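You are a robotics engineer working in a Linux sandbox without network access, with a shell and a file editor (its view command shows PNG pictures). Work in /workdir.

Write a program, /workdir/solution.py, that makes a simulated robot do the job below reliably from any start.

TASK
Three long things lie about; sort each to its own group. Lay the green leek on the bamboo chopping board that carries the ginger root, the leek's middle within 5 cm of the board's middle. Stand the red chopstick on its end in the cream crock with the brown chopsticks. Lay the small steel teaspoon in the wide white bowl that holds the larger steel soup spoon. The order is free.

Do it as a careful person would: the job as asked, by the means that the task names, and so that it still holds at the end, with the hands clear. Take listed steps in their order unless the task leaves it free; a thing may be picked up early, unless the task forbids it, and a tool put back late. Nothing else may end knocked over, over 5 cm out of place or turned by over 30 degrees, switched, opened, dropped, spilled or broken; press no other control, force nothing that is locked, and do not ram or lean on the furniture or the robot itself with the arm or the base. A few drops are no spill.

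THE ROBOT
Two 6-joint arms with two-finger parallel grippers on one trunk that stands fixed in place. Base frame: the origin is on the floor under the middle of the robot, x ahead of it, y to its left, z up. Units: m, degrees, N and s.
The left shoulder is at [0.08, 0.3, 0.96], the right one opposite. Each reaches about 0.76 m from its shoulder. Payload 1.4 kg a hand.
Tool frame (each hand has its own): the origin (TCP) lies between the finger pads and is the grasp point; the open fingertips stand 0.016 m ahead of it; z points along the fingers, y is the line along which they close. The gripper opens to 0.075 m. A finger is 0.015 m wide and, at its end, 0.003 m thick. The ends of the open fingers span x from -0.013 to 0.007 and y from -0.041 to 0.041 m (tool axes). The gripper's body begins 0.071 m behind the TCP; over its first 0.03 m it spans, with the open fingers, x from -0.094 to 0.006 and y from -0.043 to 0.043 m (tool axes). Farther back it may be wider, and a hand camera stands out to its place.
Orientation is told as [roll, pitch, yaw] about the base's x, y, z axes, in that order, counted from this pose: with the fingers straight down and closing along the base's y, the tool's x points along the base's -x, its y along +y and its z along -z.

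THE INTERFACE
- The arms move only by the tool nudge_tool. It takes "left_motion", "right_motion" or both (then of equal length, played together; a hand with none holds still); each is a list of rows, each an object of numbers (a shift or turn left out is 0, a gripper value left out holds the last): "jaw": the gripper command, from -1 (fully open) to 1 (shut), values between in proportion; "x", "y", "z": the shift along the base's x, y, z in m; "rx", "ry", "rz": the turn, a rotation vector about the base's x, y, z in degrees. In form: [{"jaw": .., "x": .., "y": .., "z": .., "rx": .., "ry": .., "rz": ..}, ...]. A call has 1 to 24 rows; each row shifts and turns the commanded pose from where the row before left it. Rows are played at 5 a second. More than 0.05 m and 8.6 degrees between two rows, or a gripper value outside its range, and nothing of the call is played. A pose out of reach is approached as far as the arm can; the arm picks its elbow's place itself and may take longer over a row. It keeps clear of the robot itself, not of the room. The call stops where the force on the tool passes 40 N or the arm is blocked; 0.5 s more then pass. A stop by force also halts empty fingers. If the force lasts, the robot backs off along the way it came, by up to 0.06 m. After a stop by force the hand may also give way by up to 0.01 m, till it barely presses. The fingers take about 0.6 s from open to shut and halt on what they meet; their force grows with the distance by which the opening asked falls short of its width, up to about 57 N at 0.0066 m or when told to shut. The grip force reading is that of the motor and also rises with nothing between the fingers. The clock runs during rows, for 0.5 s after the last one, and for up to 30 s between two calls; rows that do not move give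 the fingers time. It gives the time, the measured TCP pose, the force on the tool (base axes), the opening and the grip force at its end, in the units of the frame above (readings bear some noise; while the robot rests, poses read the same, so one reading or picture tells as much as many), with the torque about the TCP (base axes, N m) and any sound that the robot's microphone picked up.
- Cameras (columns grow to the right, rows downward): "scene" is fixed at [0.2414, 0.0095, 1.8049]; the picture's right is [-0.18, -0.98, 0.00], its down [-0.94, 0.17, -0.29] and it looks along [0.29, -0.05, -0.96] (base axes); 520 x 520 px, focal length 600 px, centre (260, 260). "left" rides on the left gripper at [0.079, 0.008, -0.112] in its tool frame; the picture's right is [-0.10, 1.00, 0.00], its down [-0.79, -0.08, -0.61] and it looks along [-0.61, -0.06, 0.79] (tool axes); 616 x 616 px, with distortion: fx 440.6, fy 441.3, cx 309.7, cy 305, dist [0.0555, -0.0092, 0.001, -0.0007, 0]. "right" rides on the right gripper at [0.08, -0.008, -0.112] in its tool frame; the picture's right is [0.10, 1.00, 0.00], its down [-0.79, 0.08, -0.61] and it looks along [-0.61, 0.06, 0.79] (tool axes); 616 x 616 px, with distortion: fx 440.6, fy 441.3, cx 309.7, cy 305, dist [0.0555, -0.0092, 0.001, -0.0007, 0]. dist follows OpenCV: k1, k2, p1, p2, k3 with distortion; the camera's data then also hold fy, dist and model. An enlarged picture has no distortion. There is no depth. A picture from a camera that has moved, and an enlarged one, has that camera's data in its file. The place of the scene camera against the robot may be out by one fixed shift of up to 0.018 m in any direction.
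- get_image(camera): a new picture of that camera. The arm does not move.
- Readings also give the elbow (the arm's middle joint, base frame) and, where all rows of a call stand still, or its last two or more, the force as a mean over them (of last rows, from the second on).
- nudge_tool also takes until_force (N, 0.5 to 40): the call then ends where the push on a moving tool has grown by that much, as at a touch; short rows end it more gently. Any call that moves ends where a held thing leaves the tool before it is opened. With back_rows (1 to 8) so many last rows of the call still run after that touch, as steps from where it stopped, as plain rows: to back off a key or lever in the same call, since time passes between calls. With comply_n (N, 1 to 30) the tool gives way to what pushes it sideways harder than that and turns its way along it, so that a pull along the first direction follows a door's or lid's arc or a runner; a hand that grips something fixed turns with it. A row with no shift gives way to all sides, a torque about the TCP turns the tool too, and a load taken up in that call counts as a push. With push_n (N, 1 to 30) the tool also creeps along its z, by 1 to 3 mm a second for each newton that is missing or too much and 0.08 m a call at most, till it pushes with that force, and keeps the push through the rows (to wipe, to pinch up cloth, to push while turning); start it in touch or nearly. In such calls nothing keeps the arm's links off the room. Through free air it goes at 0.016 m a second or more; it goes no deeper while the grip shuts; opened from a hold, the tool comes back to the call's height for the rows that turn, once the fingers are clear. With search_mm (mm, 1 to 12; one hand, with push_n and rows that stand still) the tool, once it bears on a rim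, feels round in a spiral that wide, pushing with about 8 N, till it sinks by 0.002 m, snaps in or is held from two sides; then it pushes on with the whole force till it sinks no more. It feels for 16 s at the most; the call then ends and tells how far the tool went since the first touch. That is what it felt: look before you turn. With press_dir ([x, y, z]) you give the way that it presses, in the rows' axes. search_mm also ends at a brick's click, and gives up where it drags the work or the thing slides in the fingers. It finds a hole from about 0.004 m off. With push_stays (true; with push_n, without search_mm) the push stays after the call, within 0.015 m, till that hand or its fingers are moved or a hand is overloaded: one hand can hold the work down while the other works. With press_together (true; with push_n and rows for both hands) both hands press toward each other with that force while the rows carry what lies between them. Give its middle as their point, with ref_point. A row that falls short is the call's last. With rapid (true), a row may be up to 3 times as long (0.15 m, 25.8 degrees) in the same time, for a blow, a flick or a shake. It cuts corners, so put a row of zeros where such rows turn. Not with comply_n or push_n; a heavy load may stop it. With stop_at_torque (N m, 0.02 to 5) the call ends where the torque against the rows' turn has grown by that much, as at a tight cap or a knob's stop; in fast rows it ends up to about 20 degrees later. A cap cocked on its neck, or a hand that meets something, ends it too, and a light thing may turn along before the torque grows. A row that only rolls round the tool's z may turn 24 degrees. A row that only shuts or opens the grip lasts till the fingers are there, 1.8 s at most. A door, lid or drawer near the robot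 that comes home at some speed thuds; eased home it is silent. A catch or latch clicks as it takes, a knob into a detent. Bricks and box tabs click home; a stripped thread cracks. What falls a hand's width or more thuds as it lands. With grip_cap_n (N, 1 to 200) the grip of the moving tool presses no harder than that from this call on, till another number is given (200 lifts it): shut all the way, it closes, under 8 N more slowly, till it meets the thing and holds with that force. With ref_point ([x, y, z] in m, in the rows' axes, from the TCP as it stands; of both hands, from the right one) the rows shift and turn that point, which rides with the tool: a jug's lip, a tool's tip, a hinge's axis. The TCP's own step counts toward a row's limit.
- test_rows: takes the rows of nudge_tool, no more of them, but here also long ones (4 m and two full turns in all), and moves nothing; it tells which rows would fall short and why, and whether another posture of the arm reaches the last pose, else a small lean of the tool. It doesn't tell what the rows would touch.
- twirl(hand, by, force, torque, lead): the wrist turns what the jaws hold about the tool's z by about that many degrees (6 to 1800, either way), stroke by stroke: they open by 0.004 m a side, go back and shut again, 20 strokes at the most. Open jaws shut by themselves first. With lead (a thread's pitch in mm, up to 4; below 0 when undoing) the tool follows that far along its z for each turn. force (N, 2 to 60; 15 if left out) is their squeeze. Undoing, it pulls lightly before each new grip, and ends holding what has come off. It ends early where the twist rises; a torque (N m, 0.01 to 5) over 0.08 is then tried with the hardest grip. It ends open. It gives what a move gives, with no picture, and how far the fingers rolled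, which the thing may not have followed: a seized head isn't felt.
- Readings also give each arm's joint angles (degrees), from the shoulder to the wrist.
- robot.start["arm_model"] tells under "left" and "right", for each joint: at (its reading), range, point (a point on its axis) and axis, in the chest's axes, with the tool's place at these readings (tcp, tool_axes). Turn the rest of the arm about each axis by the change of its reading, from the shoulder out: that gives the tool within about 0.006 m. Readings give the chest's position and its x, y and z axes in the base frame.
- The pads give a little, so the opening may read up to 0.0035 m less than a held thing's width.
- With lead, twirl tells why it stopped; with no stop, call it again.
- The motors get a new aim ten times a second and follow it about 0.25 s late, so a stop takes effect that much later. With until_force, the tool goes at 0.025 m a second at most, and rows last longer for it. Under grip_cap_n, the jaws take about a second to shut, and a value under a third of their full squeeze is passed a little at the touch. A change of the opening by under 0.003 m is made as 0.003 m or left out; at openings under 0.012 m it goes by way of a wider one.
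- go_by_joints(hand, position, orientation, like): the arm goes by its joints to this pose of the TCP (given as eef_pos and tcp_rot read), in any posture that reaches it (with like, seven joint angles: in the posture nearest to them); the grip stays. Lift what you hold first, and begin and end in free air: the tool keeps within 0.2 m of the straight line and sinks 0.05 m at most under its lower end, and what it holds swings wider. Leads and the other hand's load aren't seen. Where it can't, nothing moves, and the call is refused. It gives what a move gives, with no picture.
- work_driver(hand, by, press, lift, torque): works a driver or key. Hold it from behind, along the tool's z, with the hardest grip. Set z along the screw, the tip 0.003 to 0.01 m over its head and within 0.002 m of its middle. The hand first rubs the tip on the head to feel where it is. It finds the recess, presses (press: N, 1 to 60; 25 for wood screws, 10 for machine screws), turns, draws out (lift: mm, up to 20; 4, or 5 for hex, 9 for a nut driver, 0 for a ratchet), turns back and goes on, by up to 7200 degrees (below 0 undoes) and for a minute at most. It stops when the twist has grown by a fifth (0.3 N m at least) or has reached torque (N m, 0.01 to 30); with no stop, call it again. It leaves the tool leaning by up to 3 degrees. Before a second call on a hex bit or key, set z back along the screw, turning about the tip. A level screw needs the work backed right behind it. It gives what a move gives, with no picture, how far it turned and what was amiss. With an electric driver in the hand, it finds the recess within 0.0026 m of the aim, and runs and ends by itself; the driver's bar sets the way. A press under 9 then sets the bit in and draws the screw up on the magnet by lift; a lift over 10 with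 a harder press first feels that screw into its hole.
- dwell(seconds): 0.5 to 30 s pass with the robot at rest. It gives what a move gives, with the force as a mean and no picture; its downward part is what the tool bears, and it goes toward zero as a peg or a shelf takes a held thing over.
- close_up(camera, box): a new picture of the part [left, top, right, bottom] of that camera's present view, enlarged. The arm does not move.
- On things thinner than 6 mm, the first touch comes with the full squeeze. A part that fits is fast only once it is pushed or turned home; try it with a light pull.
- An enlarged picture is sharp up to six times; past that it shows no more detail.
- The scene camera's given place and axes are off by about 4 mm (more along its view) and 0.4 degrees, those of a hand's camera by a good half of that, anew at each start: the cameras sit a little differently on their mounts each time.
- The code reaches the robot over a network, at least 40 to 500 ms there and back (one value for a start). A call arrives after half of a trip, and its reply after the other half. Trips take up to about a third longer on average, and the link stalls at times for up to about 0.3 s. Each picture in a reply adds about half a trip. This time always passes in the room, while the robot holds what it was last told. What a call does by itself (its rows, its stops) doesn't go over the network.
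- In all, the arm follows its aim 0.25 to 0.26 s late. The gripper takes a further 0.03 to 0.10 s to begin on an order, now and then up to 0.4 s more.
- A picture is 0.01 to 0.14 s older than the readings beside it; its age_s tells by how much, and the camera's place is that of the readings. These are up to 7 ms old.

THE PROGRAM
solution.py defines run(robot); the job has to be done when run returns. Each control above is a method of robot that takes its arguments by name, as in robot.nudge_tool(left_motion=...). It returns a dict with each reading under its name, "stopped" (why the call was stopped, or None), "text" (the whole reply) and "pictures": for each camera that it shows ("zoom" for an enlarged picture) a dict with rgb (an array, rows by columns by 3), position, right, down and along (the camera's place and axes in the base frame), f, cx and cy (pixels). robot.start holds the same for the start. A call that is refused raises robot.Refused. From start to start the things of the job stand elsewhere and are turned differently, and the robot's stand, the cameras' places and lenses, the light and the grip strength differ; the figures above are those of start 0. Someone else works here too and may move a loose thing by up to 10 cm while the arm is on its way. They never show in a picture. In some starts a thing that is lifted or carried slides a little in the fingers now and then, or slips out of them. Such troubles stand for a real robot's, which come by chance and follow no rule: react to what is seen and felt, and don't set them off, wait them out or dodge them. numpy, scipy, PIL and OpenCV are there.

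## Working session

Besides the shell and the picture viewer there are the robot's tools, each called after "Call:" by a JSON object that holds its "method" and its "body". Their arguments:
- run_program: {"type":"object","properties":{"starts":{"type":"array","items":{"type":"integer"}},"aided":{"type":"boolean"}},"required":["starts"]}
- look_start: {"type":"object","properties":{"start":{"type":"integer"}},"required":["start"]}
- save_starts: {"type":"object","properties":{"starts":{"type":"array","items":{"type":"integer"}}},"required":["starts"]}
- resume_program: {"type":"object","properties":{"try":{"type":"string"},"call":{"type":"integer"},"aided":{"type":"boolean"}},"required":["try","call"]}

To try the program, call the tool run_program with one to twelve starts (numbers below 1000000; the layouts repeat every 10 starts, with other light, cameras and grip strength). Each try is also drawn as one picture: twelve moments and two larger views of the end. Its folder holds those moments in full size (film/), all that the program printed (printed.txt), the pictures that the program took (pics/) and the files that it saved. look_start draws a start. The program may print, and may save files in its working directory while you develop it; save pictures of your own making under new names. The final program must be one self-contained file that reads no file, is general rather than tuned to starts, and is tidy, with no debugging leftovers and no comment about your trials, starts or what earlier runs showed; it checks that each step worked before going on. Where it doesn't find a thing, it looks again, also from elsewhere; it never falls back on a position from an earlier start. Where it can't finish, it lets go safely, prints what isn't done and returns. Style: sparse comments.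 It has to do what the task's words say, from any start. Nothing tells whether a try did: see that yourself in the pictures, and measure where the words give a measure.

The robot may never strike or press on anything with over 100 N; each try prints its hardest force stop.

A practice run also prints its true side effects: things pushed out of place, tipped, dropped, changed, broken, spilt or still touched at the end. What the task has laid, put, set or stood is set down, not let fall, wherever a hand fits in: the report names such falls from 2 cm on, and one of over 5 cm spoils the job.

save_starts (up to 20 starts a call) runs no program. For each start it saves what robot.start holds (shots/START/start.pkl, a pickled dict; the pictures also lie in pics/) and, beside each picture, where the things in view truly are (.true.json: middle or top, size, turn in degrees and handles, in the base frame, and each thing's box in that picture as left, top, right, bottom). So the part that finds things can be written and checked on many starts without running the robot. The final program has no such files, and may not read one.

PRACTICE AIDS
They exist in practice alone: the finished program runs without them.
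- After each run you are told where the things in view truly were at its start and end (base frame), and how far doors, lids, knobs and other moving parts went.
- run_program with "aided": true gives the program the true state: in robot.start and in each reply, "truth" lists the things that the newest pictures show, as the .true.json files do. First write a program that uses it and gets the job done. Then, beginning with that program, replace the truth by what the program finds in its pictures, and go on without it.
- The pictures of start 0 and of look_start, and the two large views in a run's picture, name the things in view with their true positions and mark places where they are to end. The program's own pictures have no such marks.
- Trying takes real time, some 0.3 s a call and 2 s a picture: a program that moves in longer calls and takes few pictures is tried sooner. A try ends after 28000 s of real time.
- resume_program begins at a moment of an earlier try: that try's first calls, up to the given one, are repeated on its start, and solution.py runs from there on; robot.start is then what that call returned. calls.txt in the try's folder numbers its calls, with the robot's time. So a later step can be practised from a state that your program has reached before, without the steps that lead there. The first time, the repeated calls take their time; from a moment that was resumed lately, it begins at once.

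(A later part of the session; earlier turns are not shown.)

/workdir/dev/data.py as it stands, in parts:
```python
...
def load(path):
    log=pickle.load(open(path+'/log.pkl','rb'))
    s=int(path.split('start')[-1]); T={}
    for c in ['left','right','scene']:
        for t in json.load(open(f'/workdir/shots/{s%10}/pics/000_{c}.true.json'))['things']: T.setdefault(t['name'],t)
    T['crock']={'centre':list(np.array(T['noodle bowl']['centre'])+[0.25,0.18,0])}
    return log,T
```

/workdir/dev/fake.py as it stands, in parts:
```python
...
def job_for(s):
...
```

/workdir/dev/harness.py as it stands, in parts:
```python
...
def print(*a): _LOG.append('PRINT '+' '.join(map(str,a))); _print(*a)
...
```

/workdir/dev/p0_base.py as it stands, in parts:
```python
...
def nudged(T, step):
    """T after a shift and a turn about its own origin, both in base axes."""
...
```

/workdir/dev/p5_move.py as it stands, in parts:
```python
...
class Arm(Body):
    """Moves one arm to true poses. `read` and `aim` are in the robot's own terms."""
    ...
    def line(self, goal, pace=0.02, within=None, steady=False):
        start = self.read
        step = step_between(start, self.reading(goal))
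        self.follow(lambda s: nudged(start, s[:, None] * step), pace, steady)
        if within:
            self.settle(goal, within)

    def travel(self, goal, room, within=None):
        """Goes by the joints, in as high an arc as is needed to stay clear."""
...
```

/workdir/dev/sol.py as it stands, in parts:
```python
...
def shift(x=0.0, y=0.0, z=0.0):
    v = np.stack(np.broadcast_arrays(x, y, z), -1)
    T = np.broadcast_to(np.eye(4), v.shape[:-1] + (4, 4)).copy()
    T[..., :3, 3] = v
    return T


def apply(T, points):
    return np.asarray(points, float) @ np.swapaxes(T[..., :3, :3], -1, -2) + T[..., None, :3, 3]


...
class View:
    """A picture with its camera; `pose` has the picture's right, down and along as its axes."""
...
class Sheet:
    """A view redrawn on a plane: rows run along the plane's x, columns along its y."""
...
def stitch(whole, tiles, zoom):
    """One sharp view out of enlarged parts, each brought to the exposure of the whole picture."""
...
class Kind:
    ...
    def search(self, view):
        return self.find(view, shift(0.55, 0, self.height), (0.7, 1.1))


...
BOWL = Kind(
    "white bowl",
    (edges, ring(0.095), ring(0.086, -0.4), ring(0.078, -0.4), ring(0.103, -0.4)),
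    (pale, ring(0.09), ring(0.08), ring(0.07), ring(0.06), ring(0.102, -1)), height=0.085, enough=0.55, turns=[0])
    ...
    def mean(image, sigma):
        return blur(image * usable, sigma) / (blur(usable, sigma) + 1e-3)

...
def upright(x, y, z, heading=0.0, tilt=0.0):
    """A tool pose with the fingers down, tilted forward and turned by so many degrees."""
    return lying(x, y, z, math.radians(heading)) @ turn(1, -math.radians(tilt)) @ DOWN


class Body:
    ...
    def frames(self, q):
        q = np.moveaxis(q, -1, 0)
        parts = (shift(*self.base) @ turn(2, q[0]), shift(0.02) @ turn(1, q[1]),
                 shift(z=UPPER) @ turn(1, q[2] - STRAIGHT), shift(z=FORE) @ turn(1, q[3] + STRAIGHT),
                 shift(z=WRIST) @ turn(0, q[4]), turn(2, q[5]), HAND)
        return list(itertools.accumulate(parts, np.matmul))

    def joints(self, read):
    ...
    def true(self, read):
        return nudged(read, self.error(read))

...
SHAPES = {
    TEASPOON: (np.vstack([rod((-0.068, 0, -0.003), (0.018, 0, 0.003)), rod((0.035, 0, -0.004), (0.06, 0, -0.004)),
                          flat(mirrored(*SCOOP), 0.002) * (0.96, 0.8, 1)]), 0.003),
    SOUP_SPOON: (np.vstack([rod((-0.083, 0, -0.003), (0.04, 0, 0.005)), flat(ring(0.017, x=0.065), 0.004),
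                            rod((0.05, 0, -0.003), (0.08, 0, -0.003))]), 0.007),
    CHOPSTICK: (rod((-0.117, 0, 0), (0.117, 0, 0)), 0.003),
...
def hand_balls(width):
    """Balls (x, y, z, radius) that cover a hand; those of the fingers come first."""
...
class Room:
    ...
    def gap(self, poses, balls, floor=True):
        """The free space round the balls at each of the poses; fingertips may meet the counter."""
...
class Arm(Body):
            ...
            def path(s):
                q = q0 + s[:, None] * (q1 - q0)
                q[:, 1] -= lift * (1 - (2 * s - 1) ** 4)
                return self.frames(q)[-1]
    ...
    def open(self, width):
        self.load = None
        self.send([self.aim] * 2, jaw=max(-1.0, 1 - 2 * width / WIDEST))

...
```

```bash
cd /workdir/dev; head -c 1200 ../runs/006_start0/calls.txt; echo; cat > tcol.py <<'E'
import pickle
from sol import *
V=pickle.load(open('../runs/006_start0/views.pkl','rb'))
at=V[0][3]
import json
st=pickle.load(open('../shots/0/start.pkl','rb'))
print({k:(v if not isinstance(v,(dict,list)) else type(v)) for k,v in st.items()})
print(json.dumps(st['arm_model']['right']))
for v in V[1:]: print(v[0],v[1],v[4])
E
python tcol.py; cat ../runs/006_start0/pics/000_scene.json; python -c "
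import json
for t in json.load(open('/workdir/shots/0/pics/000_scene.true.json'))['things']: print(t)"
```

```text
1 2.0 s nudge_tool
2 5.8 s nudge_tool
3 7.8 s nudge_tool
4 11.4 s nudge_tool
5 11.5 s get_image
6 11.6 s close_up
7 11.7 s close_up
8 11.8 s close_up
9 11.9 s close_up
10 12.0 s close_up
11 12.2 s close_up
12 12.5 s close_up
13 12.6 s close_up
14 12.7 s close_up
15 26.3 s nudge_tool
16 26.4 s get_image
17 30.7 s nudge_tool
18 30.8 s get_image
19 37.6 s nudge_tool
20 41.8 s nudge_tool
21 41.9 s get_image
22 46.8 s nudge_tool
23 46.9 s get_image
24 51.9 s nudge_tool
25 54.9 s nudge_tool
26 57.8 s nudge_tool
27 62.1 s nudge_tool
28 66.0 s nudge_tool
29 66.1 s get_image
30 70.2 s nudge_tool
31 71.2 s nudge_tool
32 72.2 s nudge_tool
33 73.2 s nudge_tool
34 73.3 s get_image
35 76.8 s nudge_tool
36 78.8 s nudge_tool
37 81.5 s nudge_tool
38 81.6 s get_image
39 85.3 s nudge_tool
40 91.2 s nudge_tool
41 95.8 s nudge_tool
42 95.8 s get_image
43 99.5 s nudge_tool
44 101.1 s nudge_tool
45 102.5 s nudge_tool
46 104.6 s nudge_tool
47 110.1 s nudge_tool
48 110.1 s get_image
49 110.3 s close_up
50 110.4 s close_up
51 110.5 s close_up
52 110.6 s close_up
53 110.7 s close_up
54 110.9 s close_up
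55 111.0 s close_up
56 111.1 s close_up
57 111.2 s close_up
58 129.2 s nudge_tool
59 133.6 s nudge_tool
60 
{'stopped': None, 'text': 'time: 0.0\nleft_eef_pos: [0.3967, 0.2974, 0.885]\nleft_tcp_rot: [-0.4, 0.0, -0.6]\nleft_wrist_force: [0.5, 0.0, 0.1]\nleft_wrist_torque: [-0.04, -0.01, 0.02]\nleft_grip_width: 0.075\nleft_gripper_force: 0.0\nleft_joint angles: [0.3, 26.7, 0.0, 93.3, 60.0, 89.6, -0.3]\nleft_elbow: [0.199, 0.299, 1.196]\nright_eef_pos: [0.3064, -0.2981, 0.8845]\nright_tcp_rot: [0.5, -0.2, 0.4]\nright_wrist_force: [0.6, 0.7, -0.2]\nright_wrist_torque: [0.0, -0.05, 0.03]\nright_grip_width: 0.075\nright_gripper_force: 0.1\nright_joint angles: [0.2, 7.9, 0.0, 118.3, 53.6, 89.5, -0.3]\nright_elbow: [0.117, -0.3001, 1.2209]\nchest position: [0.0, 0.0, 0.9601]\nchest axes: [[1.0, 0.0, 0.0], [0.0, 1.0, 0.0], [0.0, 0.0, 1.0]]', 'time': 0.0, 'left_eef_pos': <class 'list'>, 'left_tcp_rot': <class 'list'>, 'left_wrist_force': <class 'list'>, 'left_wrist_torque': <class 'list'>, 'left_grip_width': 0.075, 'left_gripper_force': 0.0, 'left_joint angles': <class 'list'>, 'left_elbow': <class 'list'>, 'right_eef_pos': <class 'list'>, 'right_tcp_rot': <class 'list'>, 'right_wrist_force': <class 'list'>, 'right_wrist_torque': <class 'list'>, 'right_grip_width': 0.075, 'right_gripper_force': 0.1, 'right_joint angles': <class 'list'>, 'right_elbow': <class 'list'>, 'chest position': <class 'list'>, 'chest axes': <class 'list'>, 'pictures': <class 'dict'>, 'arm_model': <class 'dict'>}
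{"at": [0.17, 7.95, 0.0, 118.3, 53.56, 89.53, -0.28], "range": [[-148.0, 173.0], [-88.0, 118.0], [0.0, 0.0], [2.0, 175.0], [-88.0, 88.0], [2.0, 178.0], [-118.0, 118.0]], "point": [[0.06, -0.3, -0.0409], [0.08, -0.2999, 0.0], [0.08, -0.2999, 0.0], [0.1165, -0.2998, 0.2615], [0.3496, -0.2991, 0.165], [0.3893, -0.299, 0.0911], [0.3499, -0.2989, 0.0557]], "axis": [[0.0, 0.0, 1.0], [-0.0029, 1.0, 0.0], [0.0, 0.0, 0.0], [-0.0029, 1.0, 0.0], [-0.0029, 1.0, 0.0], [-1.0, -0.0029, -0.0033], [0.0033, 0.0082, -1.0]], "slides": [false, false, false, false, false, false, false], "tcp": [0.3064, -0.2981, -0.0755], "tool_axes": [[-1.0, -0.0078, -0.0033], [-0.0078, 0.9999, 0.0082], [0.0033, 0.0082, -1.0]]}
16 left None
18 left None
21 right None
23 right None
29 right None
34 right None
38 right None
42 right teaspoon
61 right None
68 right None
77 right None
108 left None
112 right None
117 right None
123 right None
127 left None
130 left None
141 left None
160 left None
165 left None
182 left None
184 left None
189 left None
198 left leek
{"position": [0.2414, 0.0095, 1.8049], "right": [-0.18, -0.9837, 0.0], "down": [-0.9404, 0.172, -0.2933], "along": [0.2885, -0.0528, -0.956], "f": 599.7, "cx": 260.0, "cy": 260.0, "age_s": 0.102}{'name': 'leek', 'centre': [0.611, 0.136, 0.829], 'size': [0.436, 0.044, 0.023], 'yaw': -90.0, 'tilt': 0, 'foot_top_z': [0.818, 0.841], 'box': [25, 200, 281, 262]}
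{'name': 'bamboo chopping board', 'centre': [0.504, 0.195, 0.809], 'size': [0.333, 0.229, 0.018], 'yaw': -90.0, 'tilt': 0, 'foot_top_z': [0.8, 0.818], 'box': [30, 232, 236, 390]}
{'name': 'bamboo chopstick', 'centre': [0.545, -0.01, 0.803], 'size': [0.24, 0.006, 0.006], 'yaw': 0.0, 'tilt': 0, 'foot_top_z': [0.8, 0.806], 'box': [232, 197, 258, 329]}
{'name': 'teaspoon', 'centre': [0.475, -0.069, 0.807], 'size': [0.14, 0.029, 0.014], 'yaw': -155.0, 'tilt': 0, 'foot_top_z': [0.8, 0.814], 'handles': [[0.492, -0.061, 0.807]], 'box': [260, 261, 313, 327]}
{'name': 'noodle bowl', 'centre': [0.47, -0.22, 0.842], 'size': [0.19, 0.187, 0.085], 'yaw': -90.0, 'tilt': 0, 'foot_top_z': [0.8, 0.885], 'box': [322, 211, 442, 327]}
{'name': 'ginger root', 'centre': [0.42, 0.32, 0.829], 'size': [0.07, 0.05, 0.021], 'yaw': -90.0, 'tilt': 0, 'foot_top_z': [0.818, 0.839], 'box': [36, 350, 75, 381]}
{'name': 'soup spoon', 'centre': [0.446, -0.223, 0.889], 'size': [0.177, 0.045, 0.018], 'yaw': -91.0, 'tilt': 1, 'foot_top_z': [0.878, 0.899], 'handles': [[0.446, -0.198, 0.889]], 'box': [332, 260, 445, 295]}
{'name': 'small rice bowl', 'centre': [0.677, 0.251, 0.828], 'size': [0.116, 0.116, 0.057], 'yaw': -110.0, 'tilt': 0, 'foot_top_z': [0.8, 0.857], 'box': [42, 173, 112, 240]}
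{'name': 'piece of raw pork', 'centre': [0.681, 0.252, 0.824], 'corners': [[0.71, 0.235, 0.826], [0.687, 0.287, 0.823], [0.649, 0.275, 0.823], [0.658, 0.223, 0.826]], 'top_z': 0.845, 'box': [61, 190, 104, 230]}
{'name': 'top drawer', 'centre': [0.568, -0.272, 0.678], 'handles': [[0.32, -0.272, 0.694]], 'moves': 'slides', 'axis': [-1.0, 0.0, 0.0], 'now': 0.0, 'shut_open': [0.0, 0.475], 'box': [364, 351, 449, 376]}
{'name': 'lettuce leaf', 'centre': [0.58, 0.533, 0.714], 'size': [0.146, 0.046, 0.018], 'yaw': 138.0, 'tilt': 0, 'foot_top_z': [0.705, 0.723]}
{'name': 'tomato', 'centre': [0.656, -0.363, 0.826], 'corners': [[0.686, -0.376, 0.827], [0.669, -0.333, 0.824], [0.627, -0.346, 0.83], [0.641, -0.391, 0.826]], 'top_z': 0.852, 'box': [409, 145, 449, 182]}
{'name': 'lettuce leaf', 'centre': [0.591, 0.542, 0.684], 'size': [0.145, 0.064, 0.013], 'yaw': -43.0, 'tilt': 0, 'foot_top_z': [0.678, 0.691]}
{'name': 'kitchen scale tare button', 'centre': [0.678, -0.286, 0.819], 'handles': [[0.678, -0.286, 0.821]], 'moves': 'slides', 'axis': [0.0, 0.0, -1.0], 'now': -0.0, 'shut_open': [0.0, 0.002], 'box': [378, 157, 388, 166]}
{'name': 'lettuce leaf', 'centre': [0.614, 0.567, 0.714], 'size': [0.174, 0.046, 0.018], 'yaw': -43.0, 'tilt': 0, 'foot_top_z': [0.705, 0.723]}
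{'name': 'tomato', 'centre': [0.652, -0.462, 0.826], 'corners': [[0.682, -0.45, 0.822], [0.64, -0.432, 0.826], [0.621, -0.474, 0.825], [0.666, -0.492, 0.824]], 'top_z': 0.853, 'box': [464, 133, 504, 175]}
```

View /workdir/runs/006_start0/film/08_262s.png

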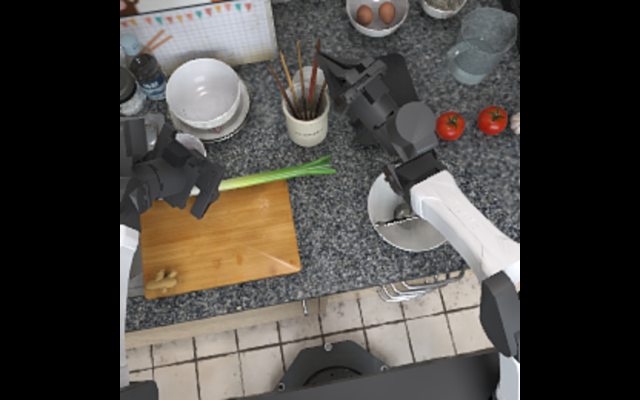

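```bash
cd /workdir/dev; cat > tcol.py <<'E'
import pickle
from sol import *
from fake import *
V=pickle.load(open('../runs/006_start0/views.pkl','rb'))
at=V[0][3]
j=job_for(0); a=j.arms[1]
bowl=shift(0.470,-0.22,0.885)
room=Room([(apply(bowl,SHAPES[BOWL][0]),0.002)])
for p in [(0.6746,-0.0651,1.0031),(0.6182,-0.0962,1.0106),(0.616,-0.103,1.0146)]:
  for t in (102,106):
    T=upright(*p,24,t); b=hand_balls(0.018)
    g=[room.gap(T,b[k:k+1]) for k in range(len(b))]; k=np.argmin(g); print(p,t,b[k],g[k],apply(T,b[k:k+1,:3]))
    print([F[:3,3].round(3) for F in a.frames(a.joints(T))[2:5]])
E
python tcol.py
```

```text
(0.6746, -0.0651, 1.0031) 102 [ 0.082  0.    -0.116  0.026] 0.04425377881742 [[ 0.587 -0.104  0.899]]
[array([ 0.257, -0.229,  1.143]), array([ 0.45 , -0.159,  0.996]), array([ 0.518, -0.135,  1.012])]
(0.6746, -0.0651, 1.0031) 106 [-0.044  0.    -0.1    0.034] 0.046 [[ 0.576 -0.109  1.018]]
[array([ 0.265, -0.226,  1.135]), array([ 0.451, -0.159,  0.979]), array([ 0.518, -0.135,  1.   ])]
(0.6182, -0.0962, 1.0106) 102 [ 0.082  0.    -0.116  0.026] -0.0034232047701070085 [[ 0.53  -0.135  0.906]]
[array([ 0.22 , -0.246,  1.178]), array([ 0.393, -0.189,  1.004]), array([ 0.462, -0.166,  1.019])]
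(0.6182, -0.0962, 1.0106) 106 [ 0.082  0.    -0.116  0.026] -0.00481242660359785 [[ 0.537 -0.132  0.9  ]]
[array([ 0.23 , -0.243,  1.17 ]), array([ 0.394, -0.189,  0.987]), array([ 0.461, -0.166,  1.007])]
(0.616, -0.103, 1.0146) 102 [ 0.082  0.    -0.116  0.026] -0.0014703709556420537 [[ 0.528 -0.142  0.91 ]]
[array([ 0.216, -0.25 ,  1.181]), array([ 0.39 , -0.195,  1.008]), array([ 0.459, -0.173,  1.023])]
(0.616, -0.103, 1.0146) 106 [ 0.082  0.    -0.116  0.026] -0.005749691733516551 [[ 0.535 -0.139  0.904]]
[array([ 0.227, -0.247,  1.174]), array([ 0.391, -0.194,  0.991]), array([ 0.459, -0.173,  1.011])]
```

```bash
cd /workdir/dev; cat > exp3.py <<'E'

import pickle
def run(robot):
    rng=np.random.default_rng(1); log=[]
    for side in ('right','left'):
        arm=Arm(robot,side); s=arm.sign
        for base in (upright(0.48,0.1*s,0.96,-20*s,12),upright(0.62,0.12*s,1.12,-20*s,95)) if side=='right' else (upright(0.58,0.2,0.96,60,-5),):
            arm.line(shift(z=0.1)@arm.pose) if arm.read[2,3]<0.9 else None
            arm.travel(base,Room([]))
            for k in range(22):
                size=rng.choice([0.002,0.005,0.02])
                q0=arm.joints(arm.read); a0=arm.joints(arm.aim)
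                goal=nudged(base,np.r_[rng.normal(size=3)*size,rng.normal(size=3)*size*2])
                arm.line(goal,0.012)
                log.append((side,q0,a0,arm.joints(arm.aim),arm.joints(arm.read)))
        arm.travel(arm.home,Room([]))
    pickle.dump(log,open('fr.pkl','wb'))
E
cat p0_base.py p1_find.py p2_grain.py p3_arm.py p4_room.py p5_move.py exp3.py > ../solution.py
```

```text
(no output)
```

Call:
{"method": "run_program", "body": {"starts": [0,5], "aided": true}}

```text
start 0: the program ran to its end; ended at 198 s after 74 calls; force stops 0; side effects: none; picture: runs/007_start0/film.png
truly, at the start (base frame, m): leek middle [0.611, 0.136, 0.829], turned -90.0 degrees; bamboo chopping board middle [0.504, 0.195, 0.809], turned -90.0 degrees; bamboo chopstick middle [0.545, -0.01, 0.803], turned 0.0 degrees; teaspoon middle [0.475, -0.069, 0.807], turned -155.0 degrees; noodle bowl middle [0.47, -0.22, 0.842], turned -90.0 degrees; ginger root middle [0.42, 0.32, 0.829], turned -90.0 degrees; soup spoon middle [0.446, -0.223, 0.889], turned -91.0 degrees; small rice bowl middle [0.677, 0.251, 0.828], turned -110.0 degrees; piece of raw pork middle [0.681, 0.252, 0.824]; top drawer middle [0.568, -0.272, 0.678], slid to 0.0 (shut 0.0, open 0.475); lettuce leaf middle [0.58, 0.533, 0.714], turned 138.0 degrees; tomato middle [0.656, -0.363, 0.826]; lettuce leaf middle [0.591, 0.542, 0.684], turned -43.0 degrees; kitchen scale tare button middle [0.678, -0.286, 0.819], slid to -0.0 (shut 0.0, open 0.002); lettuce leaf middle [0.614, 0.567, 0.714], turned -43.0 degrees; tomato middle [0.652, -0.462, 0.826]
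truly, at the end (base frame, m): leek middle [0.611, 0.136, 0.829], turned -90.0 degrees; bamboo chopping board middle [0.504, 0.195, 0.809], turned -90.0 degrees; bamboo chopstick middle [0.545, -0.01, 0.803], turned 0.0 degrees; teaspoon middle [0.475, -0.069, 0.807], turned -155.0 degrees; noodle bowl middle [0.47, -0.22, 0.842], turned -90.0 degrees; soup spoon middle [0.446, -0.223, 0.889], turned -91.0 degrees; garlic bulb middle [0.635, -0.535, 0.826], turned -70.0 degrees
truly, parts that move: top drawer slides from 0 (shut) to 475 (open) mm: 0 at the start, 0 to 0 on the way, 0 at the end; kitchen scale tare button slides from 0 (shut) to 2 (open) mm: -0 at the start, -0 to -0 on the way, -0 at the end

start 5: the program ran to its end; ended at 204 s after 74 calls; force stops 0; side effects: none; picture: runs/007_start5/film.png
truly, at the start (base frame, m): leek middle [0.561, 0.136, 0.829], turned -90.0 degrees; bamboo chopping board middle [0.454, 0.195, 0.809], turned -90.0 degrees; bamboo chopstick middle [0.495, -0.01, 0.803], turned 0.0 degrees; crock top [0.67, -0.04, 0.81], turned -90.0 degrees; teaspoon middle [0.402, -0.081, 0.807], turned -176.0 degrees; noodle bowl middle [0.42, -0.22, 0.842], turned -90.0 degrees; ginger root middle [0.37, 0.32, 0.829], turned -90.0 degrees; soup spoon middle [0.396, -0.223, 0.889], turned -91.0 degrees; small rice bowl middle [0.627, 0.251, 0.828], turned -110.0 degrees; piece of raw pork middle [0.631, 0.252, 0.824]; top drawer middle [0.518, -0.272, 0.678], slid to 0.0 (shut 0.0, open 0.475); tomato middle [0.606, -0.363, 0.826]; lettuce leaf middle [0.53, 0.533, 0.714], turned 138.0 degrees; kitchen scale tare button middle [0.628, -0.286, 0.819], slid to -0.0 (shut 0.0, open 0.002); tomato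 middle [0.602, -0.462, 0.826]; lettuce leaf middle [0.541, 0.542, 0.684], turned -43.0 degrees
truly, at the end (base frame, m): leek middle [0.561, 0.136, 0.829], turned -90.0 degrees; bamboo chopping board middle [0.454, 0.195, 0.809], turned -90.0 degrees; bamboo chopstick middle [0.495, -0.01, 0.803], turned 0.0 degrees; crock top [0.67, -0.04, 0.81], turned -90.0 degrees; teaspoon middle [0.402, -0.081, 0.807], turned -176.0 degrees; noodle bowl middle [0.42, -0.22, 0.842], turned -90.0 degrees; soup spoon middle [0.396, -0.223, 0.889], turned -91.0 degrees; garlic bulb middle [0.585, -0.535, 0.826], turned -70.0 degrees; tomato middle [0.602, -0.462, 0.826]
truly, parts that move: top drawer slides from 0 (shut) to 475 (open) mm: 0 at the start, 0 to 0 on the way, 0 at the end; kitchen scale tare button slides from 0 (shut) to 2 (open) mm: -0 at the start, -0 to -0 on the way, -0 at the end; salt jar lid turns from 0 (shut) to 85 (open) degrees: -0 at the start, -0 to -0 on the way, -0 at the end
```

```bash
cd /workdir/dev; python -c "import matplotlib" ; cat > tfr.py <<'E'
import pickle,numpy as np
np.set_printoptions(precision=2,suppress=True,linewidth=200)
for s in (0,5):
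    L=pickle.load(open(f'../runs/007_start{s}/fr.pkl','rb'))
    for b in range(3):
        P=L[22*b:22*b+22]; q0,a0,a1,q1=[np.degrees([p[k] for p in P]) for k in range(1,5)]
        print('start',s,'block',b)
        for j in range(6):
            mv=q1[:,j]-q0[:,j]; lag=a1[:,j]-q1[:,j]
            up=mv>0.3; dn=mv<-0.3; st=~up&~dn
            f=lambda m: '%5.2f±%.2f (%d)'%(lag[m].mean(),lag[m].std(),m.sum()) if m.any() else '-'
            print('  j',j,'up',f(up),'down',f(dn),'still',f(st))
        if s==0 and b==0:
            for j in (0,1,2,3):
                o=np.argsort(q1[:,j]-q0[:,j]); print('mv',(q1-q0)[o,j]); print('lg',(a1-q1)[o,j])
E
python tfr.py
```

```text
start 0 block 0
  j 0 up  0.21±0.11 (8) down -0.23±0.08 (6) still -0.00±0.11 (8)
  j 1 up  0.85±0.62 (10) down -0.78±0.36 (8) still -0.16±1.14 (4)
  j 2 up -0.02±0.40 (10) down -0.83±1.14 (10) still -0.74±1.08 (2)
  j 3 up  0.41±0.66 (11) down  0.15±0.45 (9) still -0.10±0.21 (2)
  j 4 up  0.28±0.18 (7) down -0.43±0.11 (6) still -0.05±0.20 (9)
  j 5 up  0.31±0.15 (6) down -0.24±0.09 (4) still  0.06±0.15 (12)
mv [-3.1  -2.2  -0.91 -0.39 -0.37 -0.36 -0.18 -0.1  -0.06 -0.01  0.04  0.04  0.09  0.11  0.37  0.46  0.48  0.48  1.1   1.17  1.23  2.28]
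lg [-0.21 -0.18 -0.23 -0.3  -0.12 -0.36  0.02 -0.14  0.06  0.14 -0.14 -0.01  0.16 -0.1   0.08  0.18  0.32  0.26  0.23  0.    0.27  0.35]
mv [-8.87 -6.51 -4.99 -2.22 -2.07 -1.9  -1.31 -0.52 -0.23 -0.21  0.01  0.23  0.39  0.65  0.88  1.76  2.54  2.92  3.07  4.07  6.33  6.59]
lg [-0.87 -0.59 -0.67 -0.22 -1.35 -0.41 -0.98 -1.18 -0.35 -0.76 -1.26  1.73  0.3   1.37  0.9   0.58  0.07  0.82  2.3   1.02  0.21  0.88]
mv [-12.18  -8.26  -6.37  -6.15  -6.13  -4.94  -4.79  -3.66  -3.58  -0.77  -0.21   0.26   0.44   1.75   2.05   3.54   4.51   4.72   6.36   9.43  10.75  14.71]
lg [ 0.48 -0.65 -3.58  0.16 -1.12 -0.31 -0.88 -0.92 -1.83  0.34  0.34 -1.82 -0.    0.24  0.52 -0.9  -0.4   0.07  0.47  0.06 -0.18 -0.1 ]
mv [-7.16 -6.81 -6.1  -3.33 -2.36 -1.6  -1.53 -1.44 -1.12  0.09  0.18  0.64  0.65  0.7   1.39  1.58  2.86  2.93  3.38  4.31  5.56  6.37]
lg [-0.11  0.18 -0.07 -0.46  0.28  0.55 -0.35  1.09  0.21 -0.3   0.11  0.47 -0.15 -0.4   1.07  0.63  0.58  2.02  0.33 -0.02 -0.25  0.21]
start 0 block 1
  j 0 up  0.23±0.05 (6) down -0.23±0.06 (11) still  0.06±0.19 (5)
  j 1 up  0.58±0.17 (5) down -0.82±0.07 (7) still -0.03±0.45 (10)
  j 2 up  0.44±0.14 (11) down -0.47±0.14 (9) still -0.14±0.30 (2)
  j 3 up  0.32±0.21 (9) down -0.45±0.22 (9) still  0.08±0.24 (4)
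  j 4 up  0.33±0.14 (11) down -0.43±0.15 (10) still  0.02±0.00 (1)
  j 5 up  0.24±0.07 (8) down -0.29±0.10 (6) still  0.01±0.09 (8)
start 0 block 2
  j 0 up -5.71±0.13 (7) down -5.91±0.18 (6) still -5.76±0.12 (9)
  j 1 up 27.33±1.79 (10) down 30.19±1.45 (5) still 27.04±0.76 (7)
  j 2 up -42.22±4.24 (9) down -37.95±2.91 (12) still -38.53±0.00 (1)
  j 3 up 15.71±1.12 (9) down 17.45±2.05 (9) still 14.35±0.99 (4)
  j 4 up  4.38±0.18 (6) down  4.09±0.24 (8) still  4.35±0.36 (8)
  j 5 up -45.42±0.19 (8) down -45.83±0.41 (5) still -45.66±0.40 (9)
start 5 block 0
  j 0 up  0.25±0.07 (7) down -0.14±0.06 (6) still  0.13±0.10 (9)
  j 1 up  0.86±0.27 (10) down -0.86±0.38 (10) still -0.83±0.58 (2)
  j 2 up  0.15±0.55 (10) down -0.67±0.56 (10) still  0.25±0.37 (2)
  j 3 up  0.28±0.40 (11) down -0.10±0.37 (10) still -0.17±0.00 (1)
  j 4 up  0.44±0.11 (7) down -0.19±0.14 (6) still  0.14±0.31 (9)
  j 5 up  0.21±0.15 (5) down -0.18±0.11 (3) still -0.00±0.13 (14)
start 5 block 1
  j 0 up  0.37±0.08 (6) down -0.11±0.08 (10) still  0.11±0.20 (6)
  j 1 up  0.63±0.07 (5) down -0.81±0.15 (6) still -0.14±0.50 (11)
  j 2 up  0.41±0.13 (10) down -0.70±0.15 (9) still  0.15±0.35 (3)
  j 3 up  0.55±0.24 (9) down -0.44±0.16 (8) still -0.03±0.40 (5)
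  j 4 up  0.58±0.24 (12) down -0.19±0.21 (10) still -
  j 5 up  0.15±0.10 (8) down -0.41±0.08 (6) still -0.21±0.14 (8)
start 5 block 2
  j 0 up -5.72±0.11 (6) down -5.88±0.16 (7) still -5.79±0.16 (9)
  j 1 up 28.35±1.92 (11) down 30.18±2.01 (7) still 27.77±0.37 (4)
  j 2 up -42.70±4.29 (10) down -39.05±3.26 (12) still -
  j 3 up 15.97±1.73 (8) down 17.88±2.26 (9) still 15.53±1.26 (5)
  j 4 up  4.84±0.14 (6) down  4.39±0.07 (8) still  4.69±0.26 (8)
  j 5 up -47.57±0.17 (8) down -47.99±0.24 (6) still -47.64±0.25 (8)Traceback (most recent call last):
  File "<string>", line 1, in <module>
    import matplotlib
ModuleNotFoundError: No module named 'matplotlib'
```

```bash
cd /workdir/dev; cat > rv.py <<'E'
# rebuild scene views of a run from its saved pictures
import glob,json,os,pickle
from PIL import Image
from sol import *
def pic(p):
    d=json.load(open(p[:-4]+'.json')); d['rgb']=np.array(Image.open(p).convert('RGB')); return d
def scenes(run):
    P=sorted(glob.glob(f'../runs/{run}/pics/*.png')); out=[]
    for k,p in enumerate(P):
        if p.endswith('scene.png') and all(q.endswith('zoom.png') for q in P[k+1:k+10]) and len(P[k+1:k+10])==9:
            out.append((os.path.basename(p),stitch(pic(p),[pic(q) for q in P[k+1:k+10]],3)))
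    return out
def view(w):
    v=View.__new__(View); v.__dict__.update(w); v.rgb=v.rgb.astype(np.float32); return v
def save(name,ims,scale=1):
    h=max(i.shape[0] for i in ims); ims=[np.dstack([i]*3) if i.ndim==2 else i for i in ims]
    im=np.hstack([np.pad(i,((0,h-i.shape[0]),(0,4),(0,0))) for i in ims]); im=cv2.resize(np.clip(im,0,255).astype(np.uint8),None,fx=scale,fy=scale)
    Image.fromarray(im).save(name)
E
cat > t1.py <<'E'
from rv import *
S=scenes('006_start0'); ims=[]
for n,v in S[:2]:
    B=BOWL.search(v); sh=Sheet(v,B,(0.2,0.2),0.0005); ims.append(sh.rgb)
V=pickle.load(open('../runs/006_start0/views.pkl','rb'))
for v in V[1:]:
    if v[0] in(42,165): ims.append(cv2.resize(v[2]['rgb']*(0.6+0.4*v[2]['open'][...,None]),(400,400)))
save('/tmp/a.png',ims)
E
python t1.py
```

```text
(no output)
```

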